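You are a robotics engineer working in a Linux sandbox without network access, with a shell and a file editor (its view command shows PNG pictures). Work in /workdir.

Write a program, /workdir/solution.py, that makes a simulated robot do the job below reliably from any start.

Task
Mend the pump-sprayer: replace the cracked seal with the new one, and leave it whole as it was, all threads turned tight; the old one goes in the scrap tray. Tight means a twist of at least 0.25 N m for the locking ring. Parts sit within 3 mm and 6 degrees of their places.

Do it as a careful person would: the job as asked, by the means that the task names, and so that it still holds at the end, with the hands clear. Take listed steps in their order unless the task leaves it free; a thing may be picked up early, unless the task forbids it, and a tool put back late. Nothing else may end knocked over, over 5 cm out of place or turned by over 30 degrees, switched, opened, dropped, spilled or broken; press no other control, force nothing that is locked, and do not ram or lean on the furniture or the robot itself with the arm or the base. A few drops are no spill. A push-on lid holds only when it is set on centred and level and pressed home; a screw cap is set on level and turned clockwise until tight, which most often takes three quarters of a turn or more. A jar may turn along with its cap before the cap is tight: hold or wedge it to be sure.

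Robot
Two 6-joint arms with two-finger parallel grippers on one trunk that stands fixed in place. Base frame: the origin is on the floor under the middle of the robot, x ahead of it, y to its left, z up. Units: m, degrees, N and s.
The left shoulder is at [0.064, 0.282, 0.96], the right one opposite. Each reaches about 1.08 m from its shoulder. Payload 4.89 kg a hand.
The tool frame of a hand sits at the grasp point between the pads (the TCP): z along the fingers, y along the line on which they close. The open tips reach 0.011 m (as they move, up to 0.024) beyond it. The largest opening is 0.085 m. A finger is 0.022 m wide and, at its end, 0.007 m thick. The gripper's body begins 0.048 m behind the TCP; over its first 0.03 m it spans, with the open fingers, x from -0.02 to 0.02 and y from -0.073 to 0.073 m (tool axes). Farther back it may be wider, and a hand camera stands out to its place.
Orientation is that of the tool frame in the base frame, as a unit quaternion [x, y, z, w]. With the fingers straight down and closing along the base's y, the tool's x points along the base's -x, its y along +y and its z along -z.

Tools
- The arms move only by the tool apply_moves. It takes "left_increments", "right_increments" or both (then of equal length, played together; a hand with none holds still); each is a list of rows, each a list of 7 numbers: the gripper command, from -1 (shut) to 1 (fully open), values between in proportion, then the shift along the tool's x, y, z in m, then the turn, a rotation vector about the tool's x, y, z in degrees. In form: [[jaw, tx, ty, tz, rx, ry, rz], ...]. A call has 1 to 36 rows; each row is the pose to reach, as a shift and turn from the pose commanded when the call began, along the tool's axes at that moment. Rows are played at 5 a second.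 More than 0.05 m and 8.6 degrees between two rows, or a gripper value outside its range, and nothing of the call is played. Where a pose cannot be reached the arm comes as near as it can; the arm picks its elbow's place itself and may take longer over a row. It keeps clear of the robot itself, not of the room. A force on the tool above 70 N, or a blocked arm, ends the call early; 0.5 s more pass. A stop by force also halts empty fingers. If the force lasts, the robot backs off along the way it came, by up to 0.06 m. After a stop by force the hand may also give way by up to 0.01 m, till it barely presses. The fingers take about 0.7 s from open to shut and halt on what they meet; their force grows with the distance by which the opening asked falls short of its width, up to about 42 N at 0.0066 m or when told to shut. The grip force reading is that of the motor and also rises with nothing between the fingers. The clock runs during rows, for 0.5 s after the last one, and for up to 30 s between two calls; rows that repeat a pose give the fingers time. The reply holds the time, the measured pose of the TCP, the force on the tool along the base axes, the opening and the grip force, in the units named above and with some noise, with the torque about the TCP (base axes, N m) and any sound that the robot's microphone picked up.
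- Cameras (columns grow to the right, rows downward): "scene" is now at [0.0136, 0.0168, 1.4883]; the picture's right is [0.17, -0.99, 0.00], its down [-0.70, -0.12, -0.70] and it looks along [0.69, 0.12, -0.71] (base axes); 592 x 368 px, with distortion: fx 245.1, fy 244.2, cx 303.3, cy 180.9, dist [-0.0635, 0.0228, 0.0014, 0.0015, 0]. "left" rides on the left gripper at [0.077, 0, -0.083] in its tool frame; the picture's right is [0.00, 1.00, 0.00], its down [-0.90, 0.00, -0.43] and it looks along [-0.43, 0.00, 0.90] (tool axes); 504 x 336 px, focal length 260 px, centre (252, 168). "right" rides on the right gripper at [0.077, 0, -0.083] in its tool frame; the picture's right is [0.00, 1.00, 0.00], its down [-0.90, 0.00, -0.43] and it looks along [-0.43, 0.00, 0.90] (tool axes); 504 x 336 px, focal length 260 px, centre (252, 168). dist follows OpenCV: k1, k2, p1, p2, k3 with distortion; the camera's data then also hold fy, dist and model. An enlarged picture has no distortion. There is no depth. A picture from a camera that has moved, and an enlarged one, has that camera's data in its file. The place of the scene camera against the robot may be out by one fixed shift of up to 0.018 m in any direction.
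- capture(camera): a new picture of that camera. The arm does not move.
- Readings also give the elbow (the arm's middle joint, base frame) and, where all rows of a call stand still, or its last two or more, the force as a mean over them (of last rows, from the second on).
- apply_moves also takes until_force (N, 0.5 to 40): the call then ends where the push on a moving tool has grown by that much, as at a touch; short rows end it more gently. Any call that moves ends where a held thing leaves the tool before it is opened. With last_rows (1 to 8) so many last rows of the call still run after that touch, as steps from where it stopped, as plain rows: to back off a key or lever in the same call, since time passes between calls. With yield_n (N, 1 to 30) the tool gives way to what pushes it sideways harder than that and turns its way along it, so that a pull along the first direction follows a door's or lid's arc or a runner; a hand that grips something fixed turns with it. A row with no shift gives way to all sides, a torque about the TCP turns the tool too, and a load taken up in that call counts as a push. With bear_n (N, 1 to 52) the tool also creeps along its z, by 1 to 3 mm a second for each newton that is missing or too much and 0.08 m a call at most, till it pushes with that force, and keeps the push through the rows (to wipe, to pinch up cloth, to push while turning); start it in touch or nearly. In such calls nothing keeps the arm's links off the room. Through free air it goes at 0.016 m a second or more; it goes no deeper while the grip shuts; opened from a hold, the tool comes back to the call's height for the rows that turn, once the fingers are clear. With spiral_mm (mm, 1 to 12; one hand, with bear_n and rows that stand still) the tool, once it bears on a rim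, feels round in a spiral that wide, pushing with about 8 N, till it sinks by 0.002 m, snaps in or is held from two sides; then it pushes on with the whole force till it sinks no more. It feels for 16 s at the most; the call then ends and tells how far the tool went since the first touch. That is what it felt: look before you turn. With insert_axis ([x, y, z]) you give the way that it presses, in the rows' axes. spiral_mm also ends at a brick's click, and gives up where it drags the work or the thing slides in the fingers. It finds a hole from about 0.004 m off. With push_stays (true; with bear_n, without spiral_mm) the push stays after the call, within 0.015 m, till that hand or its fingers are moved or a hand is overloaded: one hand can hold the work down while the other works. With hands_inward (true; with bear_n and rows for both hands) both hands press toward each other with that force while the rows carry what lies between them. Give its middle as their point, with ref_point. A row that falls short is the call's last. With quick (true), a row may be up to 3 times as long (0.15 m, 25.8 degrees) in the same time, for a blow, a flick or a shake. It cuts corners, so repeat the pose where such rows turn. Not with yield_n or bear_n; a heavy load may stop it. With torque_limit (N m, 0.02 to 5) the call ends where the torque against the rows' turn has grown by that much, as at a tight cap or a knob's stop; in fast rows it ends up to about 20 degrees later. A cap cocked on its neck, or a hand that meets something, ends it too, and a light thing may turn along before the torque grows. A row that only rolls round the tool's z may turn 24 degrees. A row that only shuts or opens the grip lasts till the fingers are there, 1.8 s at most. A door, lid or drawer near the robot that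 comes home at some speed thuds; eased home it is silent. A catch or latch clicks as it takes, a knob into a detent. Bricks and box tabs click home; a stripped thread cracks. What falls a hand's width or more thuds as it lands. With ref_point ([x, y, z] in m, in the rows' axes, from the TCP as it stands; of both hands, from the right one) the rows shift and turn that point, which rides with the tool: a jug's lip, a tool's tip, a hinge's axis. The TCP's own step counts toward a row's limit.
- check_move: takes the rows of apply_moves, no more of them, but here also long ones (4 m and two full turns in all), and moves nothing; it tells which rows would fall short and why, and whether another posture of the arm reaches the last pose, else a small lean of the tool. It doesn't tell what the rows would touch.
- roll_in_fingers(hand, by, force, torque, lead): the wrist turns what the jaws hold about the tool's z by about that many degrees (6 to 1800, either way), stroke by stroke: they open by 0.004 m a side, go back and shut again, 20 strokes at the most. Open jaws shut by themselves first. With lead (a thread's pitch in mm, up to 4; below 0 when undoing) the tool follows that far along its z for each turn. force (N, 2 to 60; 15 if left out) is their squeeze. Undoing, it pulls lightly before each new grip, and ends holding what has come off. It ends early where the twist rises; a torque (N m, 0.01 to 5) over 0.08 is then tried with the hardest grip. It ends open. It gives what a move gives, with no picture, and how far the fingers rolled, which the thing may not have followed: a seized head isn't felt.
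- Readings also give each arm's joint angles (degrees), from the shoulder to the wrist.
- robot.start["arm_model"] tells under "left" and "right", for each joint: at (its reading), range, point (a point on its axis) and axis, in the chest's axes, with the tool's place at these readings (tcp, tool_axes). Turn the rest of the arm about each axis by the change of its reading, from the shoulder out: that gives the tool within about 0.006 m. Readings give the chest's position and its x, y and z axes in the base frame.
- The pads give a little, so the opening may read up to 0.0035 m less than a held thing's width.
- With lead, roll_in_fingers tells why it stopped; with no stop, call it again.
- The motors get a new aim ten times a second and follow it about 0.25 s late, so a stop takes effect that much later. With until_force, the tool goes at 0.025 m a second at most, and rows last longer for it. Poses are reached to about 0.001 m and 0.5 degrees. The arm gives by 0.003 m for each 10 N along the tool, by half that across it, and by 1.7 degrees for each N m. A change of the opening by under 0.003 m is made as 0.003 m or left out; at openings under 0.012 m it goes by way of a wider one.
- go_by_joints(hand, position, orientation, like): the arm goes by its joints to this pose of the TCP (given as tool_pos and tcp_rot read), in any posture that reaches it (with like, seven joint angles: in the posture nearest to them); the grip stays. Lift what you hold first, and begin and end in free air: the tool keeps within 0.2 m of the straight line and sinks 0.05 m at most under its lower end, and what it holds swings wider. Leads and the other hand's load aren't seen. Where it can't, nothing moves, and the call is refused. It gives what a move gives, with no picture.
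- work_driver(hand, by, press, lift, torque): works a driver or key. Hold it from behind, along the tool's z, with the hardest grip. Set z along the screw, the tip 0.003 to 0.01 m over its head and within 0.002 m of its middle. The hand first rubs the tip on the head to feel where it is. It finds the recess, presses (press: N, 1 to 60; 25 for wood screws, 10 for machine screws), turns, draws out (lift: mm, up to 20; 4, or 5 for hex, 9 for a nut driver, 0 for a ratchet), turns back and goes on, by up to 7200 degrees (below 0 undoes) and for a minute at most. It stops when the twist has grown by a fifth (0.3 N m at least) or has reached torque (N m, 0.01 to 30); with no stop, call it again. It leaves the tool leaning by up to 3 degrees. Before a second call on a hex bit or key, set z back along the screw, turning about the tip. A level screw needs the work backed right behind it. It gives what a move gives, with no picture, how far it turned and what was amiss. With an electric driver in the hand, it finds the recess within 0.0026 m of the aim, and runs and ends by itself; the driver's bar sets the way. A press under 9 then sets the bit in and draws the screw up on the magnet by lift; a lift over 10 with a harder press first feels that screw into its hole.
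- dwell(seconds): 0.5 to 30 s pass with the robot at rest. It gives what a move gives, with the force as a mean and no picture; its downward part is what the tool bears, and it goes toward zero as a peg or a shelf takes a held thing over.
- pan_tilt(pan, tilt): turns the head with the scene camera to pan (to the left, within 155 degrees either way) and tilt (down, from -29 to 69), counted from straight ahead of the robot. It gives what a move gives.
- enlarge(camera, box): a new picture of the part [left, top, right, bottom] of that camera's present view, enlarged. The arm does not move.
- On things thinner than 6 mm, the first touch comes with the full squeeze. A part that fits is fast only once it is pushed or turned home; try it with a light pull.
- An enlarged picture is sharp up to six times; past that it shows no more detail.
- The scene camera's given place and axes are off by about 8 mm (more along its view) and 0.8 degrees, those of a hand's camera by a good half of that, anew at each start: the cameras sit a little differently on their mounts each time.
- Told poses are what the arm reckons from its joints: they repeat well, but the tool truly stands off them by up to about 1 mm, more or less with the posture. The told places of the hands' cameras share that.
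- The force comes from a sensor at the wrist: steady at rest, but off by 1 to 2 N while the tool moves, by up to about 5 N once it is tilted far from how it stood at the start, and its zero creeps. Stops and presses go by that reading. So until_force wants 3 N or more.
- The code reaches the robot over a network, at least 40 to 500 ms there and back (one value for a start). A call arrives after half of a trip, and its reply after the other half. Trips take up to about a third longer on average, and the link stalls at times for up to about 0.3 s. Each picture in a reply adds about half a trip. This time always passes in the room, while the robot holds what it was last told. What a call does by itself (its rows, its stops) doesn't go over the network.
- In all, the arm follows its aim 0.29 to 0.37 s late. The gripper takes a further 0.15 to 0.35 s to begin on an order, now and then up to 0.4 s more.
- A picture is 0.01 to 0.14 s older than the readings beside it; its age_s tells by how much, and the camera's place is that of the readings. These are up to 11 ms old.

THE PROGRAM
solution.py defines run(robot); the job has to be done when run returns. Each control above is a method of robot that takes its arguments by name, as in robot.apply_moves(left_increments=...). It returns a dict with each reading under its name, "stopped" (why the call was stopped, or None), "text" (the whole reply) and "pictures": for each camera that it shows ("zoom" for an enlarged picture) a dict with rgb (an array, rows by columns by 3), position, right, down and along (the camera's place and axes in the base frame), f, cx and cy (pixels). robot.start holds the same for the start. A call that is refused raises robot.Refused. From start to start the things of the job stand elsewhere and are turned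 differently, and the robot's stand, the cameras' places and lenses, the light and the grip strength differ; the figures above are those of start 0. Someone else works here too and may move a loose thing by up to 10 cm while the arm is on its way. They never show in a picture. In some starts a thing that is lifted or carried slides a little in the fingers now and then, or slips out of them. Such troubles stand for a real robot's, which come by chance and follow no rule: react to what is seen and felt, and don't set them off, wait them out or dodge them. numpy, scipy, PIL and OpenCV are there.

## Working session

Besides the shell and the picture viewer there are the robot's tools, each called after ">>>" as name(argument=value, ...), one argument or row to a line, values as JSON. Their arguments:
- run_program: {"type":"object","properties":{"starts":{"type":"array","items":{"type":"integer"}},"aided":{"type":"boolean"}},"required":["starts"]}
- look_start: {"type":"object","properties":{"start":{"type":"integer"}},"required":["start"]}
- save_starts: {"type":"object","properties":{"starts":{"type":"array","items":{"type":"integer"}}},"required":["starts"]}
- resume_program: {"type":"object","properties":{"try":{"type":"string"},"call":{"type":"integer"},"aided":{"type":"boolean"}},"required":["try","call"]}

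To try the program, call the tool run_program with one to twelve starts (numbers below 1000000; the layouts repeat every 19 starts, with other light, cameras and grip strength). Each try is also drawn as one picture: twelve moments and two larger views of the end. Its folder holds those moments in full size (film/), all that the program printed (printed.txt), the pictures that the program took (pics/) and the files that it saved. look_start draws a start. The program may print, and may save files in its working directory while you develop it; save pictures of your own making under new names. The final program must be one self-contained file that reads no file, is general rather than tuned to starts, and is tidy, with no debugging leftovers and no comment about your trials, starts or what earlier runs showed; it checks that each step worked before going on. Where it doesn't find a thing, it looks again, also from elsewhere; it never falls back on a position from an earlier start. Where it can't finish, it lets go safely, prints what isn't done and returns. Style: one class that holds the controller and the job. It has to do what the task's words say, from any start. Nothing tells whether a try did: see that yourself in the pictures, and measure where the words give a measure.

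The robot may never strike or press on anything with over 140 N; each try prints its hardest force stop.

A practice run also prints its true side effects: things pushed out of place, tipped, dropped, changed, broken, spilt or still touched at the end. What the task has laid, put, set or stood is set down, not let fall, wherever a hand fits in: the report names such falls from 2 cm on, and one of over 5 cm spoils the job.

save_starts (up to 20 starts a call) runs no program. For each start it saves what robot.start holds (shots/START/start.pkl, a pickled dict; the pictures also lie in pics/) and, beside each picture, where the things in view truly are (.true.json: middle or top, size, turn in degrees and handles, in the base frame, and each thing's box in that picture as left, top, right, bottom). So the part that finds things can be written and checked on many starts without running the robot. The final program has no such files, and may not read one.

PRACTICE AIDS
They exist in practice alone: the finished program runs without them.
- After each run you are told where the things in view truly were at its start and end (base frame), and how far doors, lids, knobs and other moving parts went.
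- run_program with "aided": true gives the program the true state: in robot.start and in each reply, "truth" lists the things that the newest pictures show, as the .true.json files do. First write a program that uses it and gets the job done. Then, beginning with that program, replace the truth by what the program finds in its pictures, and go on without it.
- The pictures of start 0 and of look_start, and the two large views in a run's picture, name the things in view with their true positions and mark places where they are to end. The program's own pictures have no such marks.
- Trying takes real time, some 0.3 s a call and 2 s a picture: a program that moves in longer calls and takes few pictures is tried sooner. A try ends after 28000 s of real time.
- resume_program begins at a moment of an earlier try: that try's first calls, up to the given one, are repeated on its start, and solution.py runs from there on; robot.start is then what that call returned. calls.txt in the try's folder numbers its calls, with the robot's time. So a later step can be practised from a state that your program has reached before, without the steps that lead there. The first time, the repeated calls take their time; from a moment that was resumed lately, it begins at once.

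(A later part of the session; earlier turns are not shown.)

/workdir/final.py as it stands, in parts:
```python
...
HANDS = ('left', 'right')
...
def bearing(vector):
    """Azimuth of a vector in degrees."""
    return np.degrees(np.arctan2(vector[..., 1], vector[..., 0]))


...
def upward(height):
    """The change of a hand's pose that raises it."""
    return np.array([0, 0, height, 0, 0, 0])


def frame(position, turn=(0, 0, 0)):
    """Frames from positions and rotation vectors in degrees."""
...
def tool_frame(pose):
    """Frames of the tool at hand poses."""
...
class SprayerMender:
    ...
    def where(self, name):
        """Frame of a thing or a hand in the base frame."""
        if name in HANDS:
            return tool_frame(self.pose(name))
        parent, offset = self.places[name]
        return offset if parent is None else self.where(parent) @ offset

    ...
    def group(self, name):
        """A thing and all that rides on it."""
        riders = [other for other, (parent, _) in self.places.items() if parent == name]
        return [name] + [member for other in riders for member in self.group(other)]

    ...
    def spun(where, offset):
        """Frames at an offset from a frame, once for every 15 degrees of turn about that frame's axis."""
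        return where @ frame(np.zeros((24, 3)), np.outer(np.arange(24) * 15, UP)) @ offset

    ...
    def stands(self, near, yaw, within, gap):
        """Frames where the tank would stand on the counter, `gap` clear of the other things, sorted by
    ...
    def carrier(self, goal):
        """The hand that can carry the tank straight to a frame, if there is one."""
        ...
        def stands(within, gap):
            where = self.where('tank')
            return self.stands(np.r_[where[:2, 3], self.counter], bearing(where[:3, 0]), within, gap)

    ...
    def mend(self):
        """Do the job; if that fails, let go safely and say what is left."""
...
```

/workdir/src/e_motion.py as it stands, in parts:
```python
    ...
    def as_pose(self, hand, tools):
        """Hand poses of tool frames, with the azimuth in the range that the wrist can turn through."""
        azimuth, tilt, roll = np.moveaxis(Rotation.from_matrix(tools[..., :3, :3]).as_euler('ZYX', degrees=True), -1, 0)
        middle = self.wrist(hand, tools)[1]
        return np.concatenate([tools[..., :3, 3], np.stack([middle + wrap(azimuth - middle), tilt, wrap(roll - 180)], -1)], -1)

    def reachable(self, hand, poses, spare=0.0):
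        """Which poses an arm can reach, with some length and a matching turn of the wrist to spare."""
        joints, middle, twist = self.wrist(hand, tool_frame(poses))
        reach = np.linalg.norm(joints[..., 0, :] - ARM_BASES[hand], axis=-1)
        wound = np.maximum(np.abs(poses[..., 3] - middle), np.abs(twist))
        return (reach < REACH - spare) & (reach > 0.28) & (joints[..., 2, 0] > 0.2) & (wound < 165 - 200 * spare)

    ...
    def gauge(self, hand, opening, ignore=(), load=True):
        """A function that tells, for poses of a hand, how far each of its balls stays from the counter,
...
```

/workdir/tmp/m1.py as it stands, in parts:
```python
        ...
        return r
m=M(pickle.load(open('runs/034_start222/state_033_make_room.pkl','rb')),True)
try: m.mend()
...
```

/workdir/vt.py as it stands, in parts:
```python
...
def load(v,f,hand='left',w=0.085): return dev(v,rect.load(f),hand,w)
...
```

```bash
cd /workdir && cat src/b_model.py src/c_vision.py src/d_survey.py
```

```text
    # ------------------------------------------------------------------ models of the things

    @staticmethod
    def turned_shape(name):
        """Surface points, sharp rims, side walls and the filled section of a turned part."""
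        shape = {'skin': [], 'rims': [], 'walls': [], 'tubes': [], 'section': np.zeros((640, 240), np.uint8)}
        for colour, corners in SECTIONS[name]:
            cv2.fillPoly(shape['section'], [np.int32(np.array(corners) * 4)], 1)
            corners = np.array(corners) / 1000
            for before, here, after in zip(np.roll(corners, 1, 0), corners, np.roll(corners, -1, 0)):
                normals = [np.array([d[1], -d[0]]) / np.hypot(*d) for d in (here - before, after - here)]
                if here[0] > 0 and np.linalg.det(normals) > 0.4:
                    out = (normals[0] + normals[1]) * 0.0005
                    shape['rims'].append((colour, circle(*here, 48), circle(*here + out, 48),
                                          np.cross(UP, circle(1, 0, 48))))
                if normals[1][0] > 0.5 and np.hypot(*(after - here)) > 0.003:
                    shape['walls'].append((colour, line(here, after, 0.0015)[1:-1], normals[1]))
                for radius, height in line(here, after, 0.005)[:-1] if normals[1][0] > -0.5 else []:
                    shape['skin'].append((colour, circle(radius, height, int(radius * 1200) + 1)))
        for colour, radius, start, end in TUBES if name == 'tank' else []:
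            start, end = (np.array([x, 0, height]) / 1000 for x, height in (start, end))
            ball = np.vstack([np.eye(3), -np.eye(3)]) * radius / 1000
            shape['skin'] += [(colour, centre + ball) for centre in line(start, end, 0.006)]
            if colour == 'green':
                shape['tubes'].append((colour, radius / 1000, start, end))
        return shape

    @staticmethod
    def box_shape(name):
        """Surface points and sharp rims of the block or the tray."""
        colour, (length, width, height) = BOXES[name]
        corners = np.array([(1, 1, 0), (-1, 1, 0), (-1, -1, 0), (1, -1, 0)]) * (length, width, 0) / 2
        shape = {'skin': [], 'rims': [], 'walls': [], 'tubes': []}
        for start, end in zip(corners, np.roll(corners, -1, 0)):
            side = line(start, end, 0.005)[1:-1]
            shape['skin'] += [(colour, side + UP * level) for level in line(0, height, 0.012)]
            for inset in (0, 0.003) if name == 'tray' else (0,):
                top = side[1:-1] * (1 - 2 * inset / np.array([length, width, 1])) + UP * height
                shape['rims'].append((colour, top, top + UP * 0.001, np.tile(end - start, (len(top), 1))))
        for x, radius in HOLES.values() if name == 'block' else []:
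            rim = circle(radius, height, 48) + (x, 0, 0)
            shape['rims'].append((colour, rim, rim + UP * 0.001, np.cross(UP, circle(1, 0, 48))))
            shape['skin'] += [(tint, circle(radius + margin, height, 24) + (x, 0, 0))
                              for tint, margin in ((colour, 0.002), ('dark', -0.002))]
        return shape

    def where(self, name):
        """Frame of a thing or a hand in the base frame."""
        if name in HANDS:
            return tool_frame(self.pose(name))
        parent, offset = self.places[name]
        return offset if parent is None else self.where(parent) @ offset

    def attach(self, name, parent, where=None):
        """Note that a thing rides on another one or a hand, or with no parent stands by itself."""
        where = self.where(name) if where is None else where
        self.places[name] = (parent, where if parent is None else np.linalg.inv(self.where(parent)) @ where)

    def group(self, name):
        """A thing and all that rides on it."""
        riders = [other for other, (parent, _) in self.places.items() if parent == name]
        return [name] + [member for other in riders for member in self.group(other)]

    def skin(self, names):
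        """Surface points of things in the base frame, and the colour of each."""
        points, colours = [np.zeros((0, 3))], []
        for name in names:
            where = self.where(name)
            for colour, patch in self.shapes[name]['skin']:
                points.append(apply(where, patch))
                colours += [colour] * len(patch)
        return np.vstack(points), np.array(colours)

    def inside(self, name, points):
        """Which points lie in a thing's solid body."""
        local = apply(np.linalg.inv(self.where(name)), points)
        if name in BOXES:
            size = np.array(BOXES[name][1])
            return (name == 'block') & (np.abs(local - UP * size / 2) < size / 2).all(-1)
        section = self.shapes[name]['section']
        row = np.rint(local[..., 2] * 4000).astype(int)
        column = np.rint(np.hypot(local[..., 0], local[..., 1]) * 4000).astype(int)
        near = (row >= 0) & (row < section.shape[0]) & (column < section.shape[1])
        return near & (section[row * near, column * near] > 0)

    # ------------------------------------------------------------------ pictures

    @staticmethod
    def white_balance(picture):
        """Gains that make the palest of a picture's bright parts neutral."""
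        pixels = cv2.blur(picture['rgb'].astype(np.float32) / 255, (5, 5)).reshape(-1, 3)
        pixels = pixels[pixels.max(1) < 0.95]
        pixels = pixels[pixels.max(1) >= np.percentile(pixels.max(1), 70)]
        paleness = pixels.min(1) / pixels.max(1)
        white = np.median(pixels[paleness >= np.percentile(paleness, 70)], axis=0)
        return white.mean() / white

    def colour_masks(self, camera, picture):
        """A picture, balanced and smoothed, and where it shows each of the known colours."""
        rgb = cv2.GaussianBlur(picture['rgb'].astype(np.float32) / 255 * self.gains[camera], (0, 0), 0.8)
        hsv = cv2.cvtColor(rgb, cv2.COLOR_RGB2HSV)
        hsv[..., 0] = (hsv[..., 0] + 60) % 360 - 60
        masks = {name: ((hsv >= low) & (hsv <= high)).all(-1) for name, (low, high) in COLOURS.items()}
        grey, window = np.sqrt(rgb).mean(2), (max(3, int(picture['f'] / 80)),) * 2
        masks['plain white'] = masks['white'] & (cv2.blur(grey ** 2, window) - cv2.blur(grey, window) ** 2 < 0.02 ** 2)
        masks['dark'] = hsv[..., 2] < 0.6 * ndimage.maximum_filter(hsv[..., 2], int(picture['f'] / 12))
        return rgb, masks

    def develop(self, hand, picture):
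        """A hand camera's picture with its calibrated place, its colour masks and the hand's state."""
        left, _, right = np.linalg.svd(np.column_stack([picture[k] for k in ('right', 'down', 'along')]))
        told = frame(picture['position'])
        told[:3, :3] = left @ right
        rgb, masks = self.colour_masks(hand, picture)
        self.brackets[hand] = np.linalg.inv(self.where(hand)) @ told
        return {'hand': hand, 'told': told, 'f': picture['f'], 'centre': (picture['cx'], picture['cy']),
                'image': np.sqrt(rgb), 'masks': masks, 'raw': picture['rgb'],
                'tool': self.where(hand), 'opening': self.read(hand, 'gripper_width')}

    def camera(self, view):
        """Calibrated frame of the camera that took a view."""
        return view['told'] @ self.mounts[view['hand']]

    def project(self, view, points):
        """Pixel coordinates (array indices) of points; far outside the picture when behind it."""
        local = apply(np.linalg.inv(self.camera(view)), points)
        return local[..., :2] / np.maximum(local[..., 2:], 1e-4) * view['f'] + view['centre'] - 0.5

    @staticmethod
    def sample(image, pixels):
        """Values of an image at pixel coordinates, not a number outside it."""
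        flat = np.clip(pixels, -9, 9999).astype(np.float32).reshape(-1, 2)
        padded = np.resize(flat, (len(flat) // 1024 + 1, 1024, 2))
        values = cv2.remap(np.asarray(image, np.float32), padded, None, cv2.INTER_LINEAR, borderValue=(np.nan,) * 4)
        return values.reshape(-1, *image.shape[2:])[:len(flat)].reshape(pixels.shape[:-1] + image.shape[2:])

    def capture(self, hand):
        return self.develop(hand, self.robot.capture(camera=hand)['pictures'][hand])

    def enlarge(self, hand, points):
        """A view of the part of a hand camera's picture that holds these points."""
        size = self.lenses[hand]['size']
        pixels = self.project(dict(self.lenses[hand], hand=hand, told=self.where(hand) @ self.brackets[hand]), points)
        share = np.clip((np.ptp(pixels, axis=0) + 36) / size, 0.2, 1).max()
        if share > 0.85:
            return self.capture(hand)
        corner = np.clip((pixels.min(0) + pixels.max(0) - share * size) / 2, 0, size * (1 - share))
        box = [int(value) for value in (*corner, *corner + share * size)]
        return self.develop(hand, self.robot.enlarge(camera=hand, box=box)['pictures']['zoom'])

    def hidden(self, eye, points, things, skip=0):
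        """Which points these things hide from an eye, not counting the first `skip` mm of the way."""
        sight = (eye - points) / np.linalg.norm(eye - points, axis=1, keepdims=True)
        steps = np.r_[np.arange(skip, 20), np.arange(20, 110, 2), np.arange(110, 300, 8)] / 1000
        rays = points[:, None] + sight[:, None] * steps[:, None]
        return np.any([self.inside(name, rays).any(-1) for name in things], axis=0)

    def visible(self, view, points, skip=0):
        """Which points are in the picture and hidden neither by a known thing nor by the fingers."""
        pixels = self.project(view, points)
        framed = ((pixels > 2) & (pixels < np.array(view['raw'].shape[1::-1]) - 3)).all(-1)
        eye = self.camera(view)[:3, 3]
        distance = np.linalg.norm(points - eye, axis=1, keepdims=True)
        shares = np.minimum(np.arange(0.05, 0.17, 0.002), distance - 0.002) / distance
        rays = eye + (points - eye)[:, None] * shares[..., None]
        x, y, z = np.moveaxis(apply(np.linalg.inv(view['tool']), rays), -1, 0)
        gap, back = np.abs(y) - view['opening'] / 2, self.fingertip(view['opening']) - z
        finger = ((np.abs(x) < 0.012) & (back > -0.001) & (back < 0.08)
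                  & (gap > 0) & (gap < 0.011 + 0.5 * np.maximum(back - 0.02, 0)))
        return framed & ~finger.any(-1) & ~self.hidden(eye, points, self.places, skip)

    def outline(self, view, names):
        """Points on the edges of things that a view should show, their directions and colours."""
        edges = []
        for name in names:
            where, shape = self.where(name), self.shapes[name]
            eye = apply(np.linalg.inv(where), self.camera(view)[None, :3, 3])[0]
            pieces = list(shape['rims'])
            for (colour, wall, normal), side in itertools.product(shape['walls'], (-1, 1)):
                cosine = (wall[0, 0] - normal[1] * (eye[2] - wall[0, 1]) / normal[0]) / np.hypot(*eye[:2])
                if abs(cosine) < 0.98:
                    plane = np.array([heading(bearing(eye) + side * np.degrees(np.arccos(cosine))), UP])
                    pieces.append((colour, wall @ plane, (wall + normal * 0.0007) @ plane,
                                   np.tile((-normal[1], normal[0]) @ plane, (len(wall), 1))))
            for colour, radius, start, end in shape['tubes']:
                across = np.cross(end - start, eye - start)
                core = line(start, end, 0.002)
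                for out in np.outer((-1, 1), across / np.linalg.norm(across)):
                    pieces.append((colour, core + out * radius, core, np.tile(end - start, (len(core), 1))))
            edges += [(apply(where, on), apply(where, off), along @ where[:3, :3].T, [colour] * len(on))
                      for colour, on, off, along in pieces]
        on, off, along, colours = (np.concatenate(column) for column in zip(*edges))
        seen = self.visible(view, off)
        return on[seen], along[seen] / np.linalg.norm(along[seen], axis=1, keepdims=True), colours[seen]

    def edge_evidence(self, view, names, pivot, reach):
        """For each expected edge point: how much the picture looks like that edge at each offset across
        it, and how far a shift (m) or a tilt (degrees) of the pivot frame carries it. Offsets
        count in mm, or in steps of two pixels where those are longer."""
        points, along, colours = self.outline(view, names)
        pixels = self.project(view, points)
        tangent = self.project(view, points + along * 1e-4) - pixels
        tangent /= np.linalg.norm(tangent, axis=1, keepdims=True)
        distance = np.linalg.norm(points - self.camera(view)[:3, 3], axis=1, keepdims=True)
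        scale = np.maximum(view['f'] / distance / 1000, 2)
        normal = tangent[:, ::-1] * (1, -1)
        motions = [np.tile(axis, (len(points), 1)) for axis in pivot[:3, :3].T]
        motions += [np.cross(axis, points - pivot[:3, 3]) * np.pi / 180 for axis in pivot[:3, :3].T]
        gain = np.column_stack([((self.project(view, points + motion * 1e-4) - pixels) * normal).sum(1)
                                for motion in motions]) * 1e4 / scale
        offsets = np.arange(-reach, reach + 0.01, EDGE_STEP)
        across = pixels[:, None] + (normal * scale)[:, None] * offsets[:, None]
        strips = [across[:, :, None] + (normal * side)[:, None, None]
                  + tangent[:, None, None] * np.array([-2, 0, 2])[:, None] for side in (-1, 1, -3, 3)]
        near, far = (self.sample(view['image'], strip).mean(2) for strip in strips[:2])
        step = np.linalg.norm(near - far, axis=-1)
        coloured = np.zeros_like(step)
        for colour in set(colours):
            rows = colours == colour
            sides = [self.sample(view['masks'][colour], strip[rows]).mean(2) for strip in strips[2:]]
            coloured[rows] = np.maximum(*sides) ** 2
        evidence = np.nan_to_num(coloured * step ** 2 / (step ** 2 + 0.025 ** 2))
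        peak = np.nan_to_num(step) * (evidence > 0.2)
        ridge = (peak >= ndimage.maximum_filter1d(peak, 5, axis=1)) * evidence
        return ridge, gain

    def fit(self, name, views, spread, pivot=None):
        """Move a thing's model till its edges lie on those in the views, starting within about `spread`
        (three shifts in m, three tilts in degrees) along the pivot's axes. Returns the share of the
        expected edges that were found."""
        names = self.group(name)
        spread = np.maximum(spread, 1e-6)
        moved = np.zeros(6)
        random = np.random.default_rng(0)
        for width in (1.0, 0.4, 0.15, 0.06, 0.03):
            about = self.where(name) if pivot is None else pivot
            reach = 2 + round(2500 * spread[:3].max() * width)
            ridge, gain = (np.vstack(part) for part in
                           zip(*[self.edge_evidence(view, names, about, reach) for view in views]))
            if len(ridge) < 25:
                return 0.0
            blur = 0.25 + 0.5 * width
            offsets = np.arange(ridge.shape[1]) * EDGE_STEP - reach
            closeness = -0.5 * (np.arange(-12, 13) * EDGE_STEP / blur) ** 2
            response = np.exp(ndimage.grey_dilation(np.log(ridge + 1e-9), structure=closeness[None], mode='nearest'))
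            best = np.zeros(6)
            for shrink in (1, 0.4, 0.15):
                trials = np.vstack([best, best + random.normal(size=(700, 6)) * spread * width * shrink])
                index = np.rint((trials @ gain.T + reach) / EDGE_STEP).clip(0, len(offsets) - 1).astype(int)
                support = response[np.arange(len(gain)), index].mean(1)
                best = trials[np.argmax(support - 0.004 * (((moved + trials) / spread) ** 2).sum(1))]
            for _ in range(4):
                weight = ridge * np.exp(-0.5 * ((offsets - (gain @ best)[:, None]) / blur) ** 2)
                found, weight = offsets[weight.argmax(1)], weight.max(1)
                normal = gain.T * weight
                best = np.linalg.solve(normal @ gain + np.diag(spread ** -2.0), normal @ found - moved / spread ** 2)
            moved += best
            shift = about @ frame(best[:3], best[3:]) @ np.linalg.inv(about)
            self.attach(name, self.places[name][0], shift @ self.where(name))
        near = np.abs(offsets - (gain @ best)[:, None]) < 0.7
        return float(((ridge * near).max(1) > 0.3).mean())

    def agreement(self, views, frames, points, colours):
        """For each frame and each of a thing's points, how far the views show its colour there."""
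        if len(frames) > 2000:
            return np.vstack([self.agreement(views, half, points, colours) for half in np.array_split(frames, 2)])
        carried = apply(frames, points)
        agreeing, seen = np.zeros(carried.shape[:2]), np.ones(carried.shape[:2])
        for view in views:
            pixels = self.project(view, carried)
            for colour in set(colours):
                values = self.sample(view['masks'][colour], pixels[:, colours == colour])
                agreeing[:, colours == colour] += np.nan_to_num(values)
                seen[:, colours == colour] += np.isfinite(values)
        return agreeing / seen

    def excusing(self, view, name):
        """A view without what may hide a thing or pass for it: the fingers, their load, the tank, the block."""
        tip, half = self.fingertip(view['opening']), view['opening'] / 2
        finger = np.array([(x, half + y, z) for x in (-0.018, 0.018)
                           for y, z in ((0, tip), (0.012, tip), (-0.025, -0.06), (0.04, -0.05))])
        covers = [apply(view['tool'], finger * (1, side, 1)) for side in (-1, 1)]
        covers += [self.skin([part])[0] for part in self.held(view['hand']) if part != name]
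        if name != 'tank':
            covers.append(apply(self.where('tank'), np.vstack([circle(0.055, h, 24) for h in (0, 0.11)])))
        if name == 'old seal':
            covers.append(self.skin(['block'])[0])
        covered = np.zeros(view['raw'].shape[:2], np.uint8)
        for points in covers:
            cv2.fillConvexPoly(covered, cv2.convexHull(np.int32(self.project(view, points).clip(-3000, 3000))), 1)
        masks = {colour: np.where((covered > 0) & ~(mask & (colour == 'blue')), np.float16('nan'), mask)
                 for colour, mask in view['masks'].items()}
        return dict(view, masks=masks)

    def search(self, name, views, spots):
        """Put a thing's model where its colours best match the views, trying these spots."""
        random = np.random.default_rng(0)
        views = [self.excusing(view, name) for view in views]
        points, colours = self.skin(self.group(name))
        eyes = apply(self.where(name), np.array([(0, 0.3, 0.6), (0, -0.3, 0.6)]))
        outer = ~np.all([self.hidden(eye, points, self.group(name), skip=3) for eye in eyes], 0)
        weight = np.array([np.sum(outer & (colours == colour)) + 10.0 for colour in colours]) ** -0.7 * outer
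        chosen = random.choice(len(points), 100, p=weight / weight.sum())
        points, colours = apply(np.linalg.inv(self.where(name)), points[chosen]), colours[chosen]
        halo = circle(np.hypot(*points[:, :2].T).max() + 0.03, 0, 12)
        points, colours = np.vstack([points, halo]), np.r_[colours, [self.shapes[name]['skin'][0][0]] * 12]
        votes = np.r_[np.full(100, 1 / 100), np.full(12, -0.5 / 12)]

        def frames(trials):
            return frame(np.column_stack([trials[:, :2], np.full(len(trials), self.counter)]),
                         trials[:, 2:] * UP)

        def best(trials, count):
            return trials[np.argsort(-self.agreement(views, frames(trials), points, colours) @ votes)[:count]]

        def turned(places, yaws):
            return np.array([(*place[:2], yaw) for place in places for yaw in yaws])

        trials = best(turned(spots, (0, 45, 90, 135) if name in BOXES else (0,)), 30)
        trials = best(turned(trials, range(0, 360, 6)), 20)
        for step in (0.004, 0.002, 0.001):
            nearby = trials + random.normal(size=(60, len(trials), 3)) * step * (1, 1, 1000)
            nearby[::3] += (0, 0, 180)
            trials = best(np.vstack([trials, *nearby]), 20)
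        self.attach(name, None, frames(trials[:1])[0])

    def orient(self, views):
        """Turn the tank's model till its handle and nozzle lie on those in the views; tell whether they do."""
        points, colours = zip(*[(point, colour) for colour, _, start, end in TUBES for point in
                                line((start[0], 0, start[1]), (end[0], 0, end[1]), 4) / 1000])
        frames = self.where('tank') @ frame(np.zeros((180, 3)), np.outer(np.arange(180) * 2, UP))
        points, colours = apply(frames, np.array(points)), np.array(colours)
        hits, seen = np.zeros(180), np.zeros(180)
        for view in views:
            visible = self.visible(view, points.reshape(-1, 3)).reshape(180, -1)
            for colour in set(colours):
                values = self.sample(view['masks'][colour], self.project(view, points[:, colours == colour]))
                hits += (np.nan_to_num(values) * visible[:, colours == colour]).sum(1)
            seen += visible.sum(1)
        best = np.argmax(ndimage.gaussian_filter1d(hits - 0.4 * seen, 1.5, mode='wrap'))
        self.attach('tank', None, frames[best])
        return hits[best] > max(0.45 * seen[best], 12)

    def coloured_share(self, name, views, white='white'):
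        """The share of a thing's visible points that have their colour within a millimetre in the views."""
        points, colours = self.skin(self.group(name))
        stride = min(3, len(points) // 300 + 1)
        points, colours = points[::stride], np.where(colours == 'white', white, colours)[::stride]
        values = []
        for view in views:
            seen = self.visible(view, points, skip=2)
            for colour in set(colours[seen]):
                around = points[seen & (colours == colour), None] + circle(0.001, 0, 4)
                values.extend(np.nan_to_num(self.sample(view['masks'][colour], self.project(view, around))).max(1))
        return np.mean(values) if len(values) > 15 else 0.0

    def measure(self, name, views, spread=(0.003, 0.003, 0.001, 0, 0, 3), least=0.5):
        """Fit a standing thing's model to the views and tell whether the thing is really there. If it
        isn't, the model stays as it was."""
        parent, offset = self.places[name]
        start, outcomes = levelled(offset).copy(), []
        if name in CLOSE_UP:
            start[2, 3] = self.counter
        for yaw in (0, 180) if self.group(name) == ['block'] else (0,):
            self.places[name] = (parent, start @ frame((0, 0, 0), UP * yaw))
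            outcomes.append((self.fit(name, views, spread), self.places[name]))
        edges, self.places[name] = max(outcomes, key=lambda outcome: outcome[0])
        if (edges > least and self.coloured_share(name, views) > 0.55
                and (name != 'tank' or self.coloured_share(name, views, 'plain white') > 0.35)):
            return True
        self.places[name] = (parent, offset)
        return False

    def measure_held(self, name, view):
        """Find how a part lies in the fingers, where it may have slid; tell whether that worked."""
        hand, offset = self.places[name]
        squash, across = np.eye(4), offset[1, :3]
        if name == 'new seal':
            squash[:3, :3] -= np.outer(across, across) * (1 - view['opening'] / 0.045)
        best, grip = (0.5, offset), frame(UP * GRIPS[name].depth)
        for slide, turn in ((0, 0), *itertools.product((-0.006, 0, 0.006), (-14, 0, 14))):
            self.places[name] = (hand, grip @ frame(UP * slide, (0, turn, 0)) @ np.linalg.inv(grip) @ offset @ squash)
            edges = self.fit(name, [view], (0.003, 0.0007, 0.003, 1, 5, 1), self.where(hand) @ grip)
            if edges > best[0] and self.coloured_share(name, [view]) > 0.5:
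                best = (edges, self.places[name][1] @ np.linalg.inv(squash))
            if best[0] > 0.78:
                break
        self.places[name] = (hand, best[1])
        return best[0] > 0.5

    def detect(self, name, views, spots):
        """Search the views for a thing that stands at one of these spots; tell whether it is there."""
        before, least = self.places[name], 0.5 if name in CLOSE_UP else 0.62
        for _ in range(3):
            if len(spots) == 0:
                break
            self.search(name, views, spots)
            self.fit(name, views, (0.003, 0.003, 0.001, 0, 0, 3))
            self.search(name, views, self.where(name)[None, :3, 3])
            if (name != 'tank' or self.orient(views)) and self.measure(name, views, least=least):
                return True
            spots = spots[np.linalg.norm(spots - self.where(name)[:3, 3], axis=1) > 0.04]
        self.places[name] = before
        return False

    # ------------------------------------------------------------------ calibration and the map

    def calibrate(self, hand, views, doubt):
        """Find a camera's true mount from the counter's pattern, as seen from several sides, and the
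        counter's height, which may be off by `doubt`. False if the views have too little in common."""
        features = []
        for view in views:
            grey = cv2.normalize(view['image'].mean(2), None, 0, 255, cv2.NORM_MINMAX).astype(np.uint8)
            marks, looks = cv2.SIFT_create(3000, contrastThreshold=0.015,
                                           enable_precise_upscale=True).detectAndCompute(grey, None)
            if len(marks) > 30:
                flat = (np.array([mark.pt for mark in marks]) + 0.5 - view['centre']) / view['f']
                features.append((view['told'], np.column_stack([flat, np.ones(len(flat))]), looks))
        pairs = []
        for (told_a, rays_a, looks_a), (told_b, rays_b, looks_b) in itertools.combinations(features, 2):
            index = np.array([(a.queryIdx, a.trainIdx) for a, b in cv2.BFMatcher().knnMatch(looks_a, looks_b, 2)
                              if a.distance < 0.8 * b.distance])
            if len(index) >= 20:
                a, b = rays_a[index[:, 0]], rays_b[index[:, 1]]
                flat = cv2.findHomography(a[:, :2], b[:, :2], cv2.RANSAC, 0.005)[1].ravel() > 0
                if flat.sum() >= 20:
                    pairs.append((told_a, a[flat], told_b, b[flat]))
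        if len(pairs) < 4:
            return False

        def on_counter(x, told, rays):
            camera = told @ frame(x[:3], x[3:6])
            rays = rays @ camera[:3, :3].T
            return camera[:2, 3] + rays[:, :2] * (self.counter + doubt * x[6] - camera[2, 3]) / rays[:, 2:]

        def misfit(x):
            gaps = [(on_counter(x, *pair[:2]) - on_counter(x, *pair[2:])).ravel() / 0.0007
                    * min(1, np.sqrt(60 / len(pair[1]))) for pair in pairs]
            return np.concatenate(gaps + [x[:3] / 0.005, x[3:6] / 0.6, x[6:]])

        result = least_squares(misfit, np.zeros(7), loss='soft_l1', x_scale=(0.001,) * 3 + (0.06,) * 4)
        if np.median(np.abs(result.fun)) > 1:
            return False
        self.mounts[hand] = frame(result.x[:3], result.x[3:6])
        self.counter += doubt * result.x[6]
        return True

    def bare_counter(self, views):
        """The map's cells where two views of one camera show the same pattern at the counter's height."""
        def local(image):
            return cv2.blur(image, (11, 11))

        patterns = []
        for view in views:
            grey = self.sample(view['image'].mean(2), self.project(view, self.cells + UP * self.counter))
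            pattern = np.nan_to_num(grey - ndimage.uniform_filter(np.nan_to_num(grey), 7))
            patterns.append(pattern * ndimage.binary_erosion(np.isfinite(grey), iterations=4))
        bare = np.zeros(self.room.shape, bool)
        for (view_a, a), (view_b, b) in itertools.combinations(zip(views, patterns), 2):
            if view_a['hand'] == view_b['hand']:
                alike = local(a * b) / np.sqrt((local(a * a) + 1e-4) * (local(b * b) + 1e-4))
                bare |= ndimage.binary_opening(alike > 0.55, iterations=6)
        labels = ndimage.label(bare)[0]
        largest = labels == np.argmax(np.bincount(labels.ravel(), minlength=2)[1:]) + 1
        return ndimage.binary_erosion(ndimage.binary_fill_holes(largest), iterations=5)

    def chart(self, bare):
        """Note how much room there is at each cell, and take whatever lies behind the counter's
        free part, such as a wall or a leaflet, to rise steeply from it."""
        things = cKDTree(self.skin(self.places)[0][:, :2])
        under = things.query(self.cells[..., :2], distance_upper_bound=0.02)[0] < 1
        free = ndimage.binary_fill_holes(ndimage.binary_closing(bare | under, iterations=8))
        self.room = ndimage.distance_transform_edt(free) * CELL
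        beyond = ndimage.distance_transform_edt(~free) * CELL
        behind = np.maximum.accumulate(free, axis=0) & ~free & (beyond < 0.25)
        heights = self.counter + np.minimum(2.5 * beyond, 0.28)
        self.fixtures = (self.cells + UP * heights[..., None])[::3, ::3][behind[::3, ::3]]

    def spots(self, room, near=None, within=1.0, every=4):
        """Places on the counter with that much room, within some distance of a point."""
        spots = self.cells[::every, ::every][self.room[::every, ::every] >= room] + UP * self.counter
        return spots if near is None else spots[np.linalg.norm((spots - near)[:, :2], axis=1) < within]
```

```bash
cd /workdir && cat dev.py; cat mk.sh; cat ed.py; cat truths.py; cat lg.sh; cat mkres.py
```

```text
# ---------------------------------------------------------------- development wrapper
import time, traceback, pickle, functools
np.set_printoptions(precision=1, suppress=True, linewidth=220)
TN={'tank':'pump sprayer tank','block':'parts block','tray':'scrap tray','new seal':'new seal','old seal':'cracked seal','barrel':'pump barrel','ring':'locking ring','plunger':'pump plunger'}
LEN={'new seal':.014,'old seal':.014,'barrel':.104,'ring':.03,'plunger':.098,'block':.05,'tray':.025,'tank':.15}
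class Tap:
    def __init__(s,r): s.r=r; s.start=r.start; s.Refused=r.Refused; s.n=0; s.truth={}; s.clock=0
    def __getattr__(s,k):
        def call(**kw):
            s.n+=1; rep=getattr(s.r,k)(**kw); s.clock=rep.get('clock',s.clock)
            for x in rep.get('truth') or []: s.truth[x['name']]=dict(x,n=s.n)
            ex=[l for l in rep['text'].split('\n') if l and not l.startswith(('left_','right_','chest','head pan','clock','left joints','right joints'))] if k=='apply_moves' else []
            ex=[l for l in ex if 'as was asked' not in l and 'amount asked' not in l]
            if ex: LOG('   !!',k,ex)
            return rep
        return call
_log=open('log.txt','w'); _depth=[0]; _tap=[None]
def LOG(*a): print('%4d %6.1f'%(_tap[0].n,_tap[0].clock),' '*_depth[0],*a,file=_log,flush=True)
class Dev(SprayerMender):
    k=0; _e=0; _p=-1
    def fit(s,*a,**k):
        e=super().fit(*a,**k); s._e=max(e,s._e); return e
    def coloured_share(s,*a):
        r=super().coloured_share(*a)
        if len(a)>2: s._p=r
        else: s._c=r
        return r
    def measure(s,name,views,*a,**k):
        s._c=s._p=-1; s._e=0; T0=s.where(name); return s.report(name,views,T0,super().measure(name,views,*a,**k))
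    def measure_held(s,name,view):
        s._c=-1; s._e=0; T0=s.where(name); return s.report(name,[view],T0,super().measure_held(name,view))
    def report(s,name,views,T0,ok):
        T=s.where(name); c=T[:3,3]+T[:3,2]*LEN[name]/2
        if name=='tank': c=c+T[:3,0]*.0035
        t=s.robot.truth.get(TN[name]); err=''
        if t and t['n']>=s.robot.n-1: err='err %s truetilt %s'%((c-t['centre'])*1000,t['tilt'])+(' yawerr %.1f'%wrap(bearing(T[:3,0])-t['yaw']) if name=='tank' else '')
        par=s.places[name][0]
        LOG('measure %s on %s: %s e%.2f c%.2f at %s lean %.1f moved %s'%(name,par,'ok' if ok else 'FAIL',s._e,s._c,T[:3,3]*1000,np.degrees(np.arccos(min(1,T[2,2]))),(T-T0)[:3,3]*1000),err+(' p%.2f'%s._p if name=='tank' else ''),('rel %s'%(s.places[name][1][:3,3]*1000) if par else ''),('w %.1f N %.1f'%(s.read(par,'gripper_width')*1000,s.read(par,'finger_force')) if par in HANDS else ''))
        vw=views[-1]; im=vw['raw'][:,:,::-1].copy()
        for u in s.project(vw,s.outline(vw,s.group(name))[0]): cv2.circle(im,(int(round(u[0]*4)),int(round(u[1]*4))),3,(255,0,255) if ok else (0,0,255),-1,cv2.LINE_AA,2)
        cv2.imwrite('m%03d_%s%s.jpg'%(s.robot.n,name.replace(' ',''),'' if ok else '_FAIL'),im)
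        return ok
    def move(s,hand,*c,**k):
        r=super().move(hand,*c,**k)
        if 'until_force' in k: LOG('guarded',hand,'stop' if r else 'free','short',(s.pose(hand)-c[-1])[:3]*1000,'z %.1f'%(s.pose(hand)[2]*1000),'F',s.read(hand,'contact_force'))
        return r
    def lift(s,hand,shift):
        LOG('lift',np.round(shift*1000,2).tolist()); return super().lift(hand,shift)
    def grip(s,hand,w):
        r=super().grip(hand,w); LOG('grip',hand,w,'->',r,'N',s.read(hand,'finger_force'),'F',s.read(hand,'contact_force')); return r
    def screw(s,d,st,**k):
        r=super().screw(d,st,**k); LOG('screw %.1f'%d,r,'az %.1f z %.1f'%(s.pose('left')[3],s.pose('left')[2]*1000),'T',s.read('left','ft_torque').tolist(),'F',s.read('left','contact_force')); return r
    def travel(s,hand,goal):
        LOG('travel',hand,goal*(1000,1000,1000,1,1,1)); return super().travel(hand,goal)
    def dump(s,tag):
        pickle.dump({'poses':{h:s.pose(h) for h in HANDS},**{k:v for k,v in s.__dict__.items() if k not in('robot','shapes','cells','readings')}},open('state_%03d_%s.pkl'%(s.robot.n,tag),'wb'))
def _wrap(n):
    f=getattr(Dev,n)
    def g(s,*a,**k):
        LOG('>',n,*[x for x in a if isinstance(x,(str,type(None)))]); _depth[0]+=1; t=time.process_time()
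        if n in('transfer','put_back','make_room'): s.room=s.room.astype('f2'); s.dump(n); s.room=s.room.astype('f8')
        try:
            r=f(s,*a,**k)
            if n in('spot_knob',): LOG('=',r[1]*1000)
            if n in('calibrate','touch_counter'): LOG('=',r,'counter %.1f'%(s.counter*1000),{h:s.mounts[h][:3,3]*1000 for h in HANDS})
            return r
        except Exception as e: LOG('RAISE',n,repr(e)); raise
        finally: _depth[0]-=1
    setattr(Dev,n,g)
for _n in 'review survey spot_knob calibrate touch_counter find detect grasp release strip take set_down transfer draw_barrel press_seal steady let_go unscrew screw_on shift_tank make_room put_back withdraw'.split(): _wrap(_n)
def snap(d,hand,tag):
    cv2.imwrite('x%03d_%s.jpg'%(d.robot.n+1,tag),d.robot.capture(camera=hand)['pictures'][hand]['rgb'][:,:,::-1])
def tru(d,name):
    t=d.robot.truth.get(TN[name]); return t and (np.array(t['centre'])*1000,t['tilt'],t['n'])
def V(*a): return np.array(a+(0,)*(6-len(a)),float)
def run(robot):
    _tap[0]=Tap(robot); robot.start.setdefault('pictures',{}); d=Dev(_tap[0])
    if 'STATE' in globals():
        d.__dict__.update(pickle.loads(zlib.decompress(base64.b64decode(STATE)))); d.room=d.room.astype('f8'); _tap[0].n=CALL
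        d.readings=d.robot.dwell(seconds=0.5)
    try: MAIN(d)
    except Exception: LOG(traceback.format_exc()); print(traceback.format_exc()[-600:])
    import resource; LOG('END cpu %.0f mem %d'%(time.process_time(),resource.getrusage(0).ru_maxrss/1024))
def MAIN(d): d.mend()
#!/bin/bash
# mk.sh [dev [extra.py]] : build solution.py
cd /workdir; cat src/[a-z]_*.py > final.py
if [ "$1" = dev ]; then cat final.py dev.py $2 > solution.py; else cp final.py solution.py; fi
python3 -c "import ast;ast.parse(open('solution.py').read())"; wc -l final.py
import sys
def rep(f,a,b,n=1):
    p='/workdir/src/'+f if not f.startswith('/') else f
    s=open(p).read(); assert s.count(a)==n,(f,a[:60],s.count(a)); open(p,'w').write(s.replace(a,b))
import json
def truth(s):
    t={}
    for c in ['scene','left','right']:
        for x in json.load(open(f'/workdir/shots/{s}/pics/000_{c}.true.json'))['things']: t[x['name']]=x
    return t
#!/bin/bash
# lg.sh run from_call to_call
awk -v a=${2:-0} -v b=${3:-9999} '$1+0>=a && $1+0<=b' runs/$1/log.txt | grep -vE "> (steady|release|let_go|detect)" | sed 's/ truetilt/ tt/; s/measure //; s/  */ /g' | cut -c1-${4:-200}
"""mkres.py run call extra.py : build a solution.py that restores the state saved at that call and runs extra's MAIN."""
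import sys,glob,pickle,zlib,base64,subprocess,json,numpy as np
run,n,extra=sys.argv[1:4]
st=pickle.load(open(sorted(glob.glob(f'runs/{run}/state_{int(n):03d}_*.pkl'))[-1],'rb')); st.pop('poses',None)
if 'lenses' not in st:
    st['lenses']={}
    for h in ('left','right'):
        j=json.load(open(f'runs/{run}/pics/000_{h}.json')); st['lenses'][h]={'f':j['f'],'centre':(j['cx'],j['cy']),'size':np.array([504,336])}
blob=base64.b64encode(zlib.compress(pickle.dumps(st))).decode()
open('tmp/res.py','w').write(f"\nimport zlib,base64\nSTATE={blob!r}\nCALL={int(n)}\n"+open(extra).read())
print(subprocess.run(['./mk.sh','dev','tmp/res.py'],capture_output=True,text=True))
```

```bash
cd /workdir && cat > tmp/m2.py <<'EOF'
import sys; sys.path.insert(0,'.')
from mock import *
class M(Mock):
    def put_back(s,home):
        print('PUTBACK from',s.where('tank')[:3,3]*1000,bearing(s.where('tank')[:3,0]),'home',home[:3,3]*1000,bearing(home[:3,0]))
        for n in s.places: print(n,s.where(n)[:3,3]*1000)
        goals=s.stands(home[:3, 3], bearing(home[:3, 0]), 0.1, 0.004)
        for goal in goals[:4]:
            print('goal',goal[:3,3]*1000,bearing(goal[:3,0]))
            start=s.where('tank')
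            for hand in HANDS:
                hold,waist=s.hold('tank'),s.waist('tank')
                for tilt in (0,10,-10,18,-18):
                    tools=s.spun(waist, tool_frame((0, 0, 0, 0, tilt, 0)) @ frame((0, 0, -hold.depth)))
                    st=s.as_pose(hand,tools); end=s.as_pose(hand, goal @ np.linalg.inv(start) @ tools)
                    ends=np.stack([end,end+upward(.07)])
                    gaps=s.gauge(hand,hold.opening,s.group('tank'),load=False)(end).min(1)
                    r=s.reachable(hand,ends,.004)
                    print(hand,tilt,'reach lo',r[0].sum(),'hi',r[1].sum(),'both',r.all(0).sum(),'gap ok',(gaps>.01).sum(),'all',(r.all(0)&(gaps>.01)).sum(), 'start', s.reachable(hand,st,.003)[r.all(0)&(gaps>.01)], np.round(gaps[r.all(0)]*1000))
            print('carrier',s.carrier(goal))
        raise SystemExit
m=M(pickle.load(open('runs/034_start222/state_033_make_room.pkl','rb')),False)
m.mend()
EOF
python3 tmp/m2.py | cut -c1-200 | head -70; grep -n "shift_tank" -A12 runs/034_start222/log.txt | cut -c1-180 | head -50
```

```text
PUTBACK from [565.  -85.  909.9] -43.119768887484696 home [ 815.2 -141.2  909.9] -28.119768887484714
tank [565.  -85.  909.9]
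old seal [650.7  64.9 912.9]
barrel [565.  -85.  982.9]
ring [ 565.   -85.  1045.9]
plunger [ 565.   -85.  1018.9]
block [602.6 149.8 910.2]
tray [650.7  64.9 910. ]
new seal [ 565.   -85.  1052.9]
goal [ 815.2 -141.2  909.9] -28.119768887484714
left 0 reach lo 0 hi 0 both 0 gap ok 24 all 0 start [] []
left 10 reach lo 0 hi 0 both 0 gap ok 24 all 0 start [] []
left -10 reach lo 0 hi 0 both 0 gap ok 24 all 0 start [] []
left 18 reach lo 0 hi 0 both 0 gap ok 24 all 0 start [] []
left -18 reach lo 0 hi 0 both 0 gap ok 24 all 0 start [] []
right 0 reach lo 22 hi 0 both 0 gap ok 24 all 0 start [] []
right 10 reach lo 14 hi 9 both 9 gap ok 23 all 8 start [ True  True  True  True  True  True  True  True] [12. 10. 12. 16. 23. 32. 42. 52. 62.]
right -10 reach lo 12 hi 7 both 7 gap ok 23 all 6 start [ True False False  True  True  True] [10. 12. 32. 42. 52. 62. 12.]
right 18 reach lo 13 hi 10 both 10 gap ok 18 all 5 start [ True  True  True  True  True] [-16. -21. -17.  -7.   9.  26.  44.  62.  78.  92.]
right -18 reach lo 11 hi 8 both 8 gap ok 18 all 5 start [False False  True  True  True] [-21. -17.  26.  44.  62.  78.  92. -16.]
carrier None
goal [ 820.  -145.   909.9] -28.119768887484714
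left 0 reach lo 0 hi 0 both 0 gap ok 24 all 0 start [] []
left 10 reach lo 0 hi 0 both 0 gap ok 24 all 0 start [] []
left -10 reach lo 0 hi 0 both 0 gap ok 24 all 0 start [] []
left 18 reach lo 0 hi 0 both 0 gap ok 24 all 0 start [] []
left -18 reach lo 0 hi 0 both 0 gap ok 24 all 0 start [] []
right 0 reach lo 22 hi 0 both 0 gap ok 24 all 0 start [] []
right 10 reach lo 13 hi 8 both 8 gap ok 24 all 8 start [ True  True  True  True  True  True  True  True] [16. 17. 22. 29. 38. 48. 58. 68.]
right -10 reach lo 11 hi 6 both 6 gap ok 24 all 6 start [ True  True False False  True  True] [16. 17. 38. 48. 58. 68.]
right 18 reach lo 13 hi 10 both 10 gap ok 19 all 6 start [ True  True  True  True  True  True] [-10. -15. -12.  -1.  14.  31.  49.  67.  83.  97.]
right -18 reach lo 11 hi 8 both 8 gap ok 19 all 5 start [False False  True  True  True] [-15. -12.  31.  49.  67.  83.  97. -10.]
carrier None
goal [ 805.  -145.   909.9] -28.119768887484714
left 0 reach lo 0 hi 0 both 0 gap ok 24 all 0 start [] []
left 10 reach lo 0 hi 0 both 0 gap ok 24 all 0 start [] []
left -10 reach lo 0 hi 0 both 0 gap ok 24 all 0 start [] []
left 18 reach lo 0 hi 0 both 0 gap ok 24 all 0 start [] []
left -18 reach lo 0 hi 0 both 0 gap ok 24 all 0 start [] []
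right 0 reach lo 22 hi 0 both 0 gap ok 24 all 0 start [] []
right 10 reach lo 15 hi 10 both 10 gap ok 20 all 7 start [ True  True  True  True  True  True  True] [ 4.  3.  5. 10. 18. 27. 37. 47. 56. 65.]
right -10 reach lo 13 hi 8 both 8 gap ok 20 all 5 start [False False  True  True  True] [ 3.  5. 27. 37. 47. 56. 65.  4.]
right 18 reach lo 14 hi 11 both 11 gap ok 17 all 5 start [ True  True  True  True  True] [-12. -24. -28. -23. -11.   5.  22.  40.  58.  73.  87.]
right -18 reach lo 12 hi 9 both 9 gap ok 17 all 5 start [False False  True  True  True] [-28. -23.  22.  40.  58.  73.  87. -12. -24.]
carrier None
goal [ 820.  -130.   909.9] -28.119768887484714
left 0 reach lo 0 hi 0 both 0 gap ok 24 all 0 start [] []
left 10 reach lo 0 hi 0 both 0 gap ok 24 all 0 start [] []
left -10 reach lo 0 hi 0 both 0 gap ok 24 all 0 start [] []
left 18 reach lo 0 hi 0 both 0 gap ok 24 all 0 start [] []
left -18 reach lo 0 hi 0 both 0 gap ok 24 all 0 start [] []
right 0 reach lo 22 hi 0 both 0 gap ok 24 all 0 start [] []
right 10 reach lo 13 hi 7 both 7 gap ok 24 all 7 start [ True  True  True  True  True  True  True] [11. 11. 15. 22. 30. 40. 50.]
right -10 reach lo 11 hi 5 both 5 gap ok 24 all 5 start [ True  True False False  True] [11. 11. 30. 40. 50.]
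right 18 reach lo 13 hi 9 both 9 gap ok 18 all 4 start [ True  True  True  True] [-13. -20. -19. -10.   5.  22.  40.  58.  74.]
right -18 reach lo 11 hi 7 both 7 gap ok 18 all 4 start [False False  True  True] [-20. -19.  22.  40.  58.  74. -13.]
carrier None
45:  33  106.1   > shift_tank
46-  33  106.1    travel left [ 360.  420. 1300.  180.    0.    0.]
47-  34  125.3    > grasp right tank
48-  34  125.3     travel right [ 812.4 -141.3 1152.4  181.9   10.    -0. ]
49-  36  132.2     measure tank on None: ok e0.76 c0.92 at [ 815.5 -139.9  910.8] lean 0.0 moved [ 0.2  1.3 -0.8] err [-1.5  0.4  0.8] truetilt 0 yawerr 0.9  
50-  38  138.6     guarded right free short [-0.1 -0.1 -0.1] z 1081.4 F [0.4 0.  0.3]
51-  39  138.6     measure tank on None: ok e0.81 c0.97 at [ 815.3 -140.   910.6] lean 0.0 moved [-0.2 -0.1 -0.2] err [-1.6  0.4  0.6] truetilt 0 yawerr 0.9  
52-  40  142.2     grip right 0.0 -> 0.0568 N 29.3 F [0.1 0.5 0.2]
53-  43  152.7    guarded right stop short [-0.2  0.1  8.6] z 1082.3 F [-0.6  0.4 -1.8]
54-  43  152.7    > release right tank None
55-  44  154.9     grip right 0.078 -> 0.078 N 0.1 F [-0.1  0.3  0.2]
56-  46  156.9    measure tank on None: ok e0.82 c0.92 at [564.8 -84.7 911.5] lean 0.0 moved [-0.8  0.5  0.2] err [-0.7 -0.1  1.5] truetilt 0 yawerr -0.3  
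57-  46  156.9  > review
--
339: 294  796.6   > shift_tank
340- 294  796.6    > grasp left tank
341- 294  796.6     travel left [ 565.   -84.9 1150.6  316.3    0.     0. ]
342- 294  796.6     RAISE grasp RuntimeError('there is no clear way for the left hand')
343: 294  796.6    RAISE shift_tank RuntimeError('there is no clear way for the left hand')
344- 294  796.6   > find tank
345- 294  796.6    travel left [ 498.5  -18.3 1269.9  135.     0.     0. ]
346- 296  803.2    travel left [ 498.5  -18.3 1269.9   60.     0.     0. ]
347- 298  806.7    > detect tank
348- 298  806.7     measure tank on None: ok e0.85 c0.91 at [565.5 -85.8 912.4] lean 0.0 moved [-0.3  1.   2.5] err [ 0.  -1.3  2.4] truetilt 0 yawerr -0.1  
349- 298  806.7    travel left [ 360.  420. 1300.  180.    0.    0.]
350: 299  814.8   > shift_tank
351- 299  814.8    > grasp right tank
352- 299  814.8     travel right [ 562.7  -85.9 1148.4  180.9   10.    -0. ]
353- 301  819.3     measure tank on None: ok e0.72 c0.93 at [566.1 -84.5 914.6] lean 0.0 moved [0.6 1.4 2.2] err [0.6 0.1 4.6] truetilt 0 yawerr -0.1  
354- 303  825.5     guarded right free short [ 0.2  0.1 -0.2] z 1085.1 F [ 0.1 -0.6 -0.2]
355- 304  825.5     measure tank on None: ok e0.72 c0.90 at [565.1 -84.1 914.7] lean 0.0 moved [-1.   0.4  0.1] err [-0.4  0.5  4.7] truetilt 0 yawerr -0.1  
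356- 305  828.6     grip right 0.0 -> 0.0564 N 29.7 F [-0.4  0.1  0.3]
357- 308  838.9    guarded right stop short [-0.4  0.1 11.1] z 1085.7 F [-0.3 -0.1 -2.3]
358- 308  838.9    > release right tank None
359- 309  840.9     grip right 0.078 -> 0.0784 N 0.1 F [ 0.3  0.2 -0.7]
360- 311  842.9    measure tank on None: ok e0.67 c0.92 at [ 811.2 -142.2  916.4] lean 0.0 moved [-4.1 -1.1  1.4] err [-1.7  0.2  6.4] truetilt 0 yawerr 0.4  
361- 311  842.9  > withdraw
362- 311  842.9   > let_go
```

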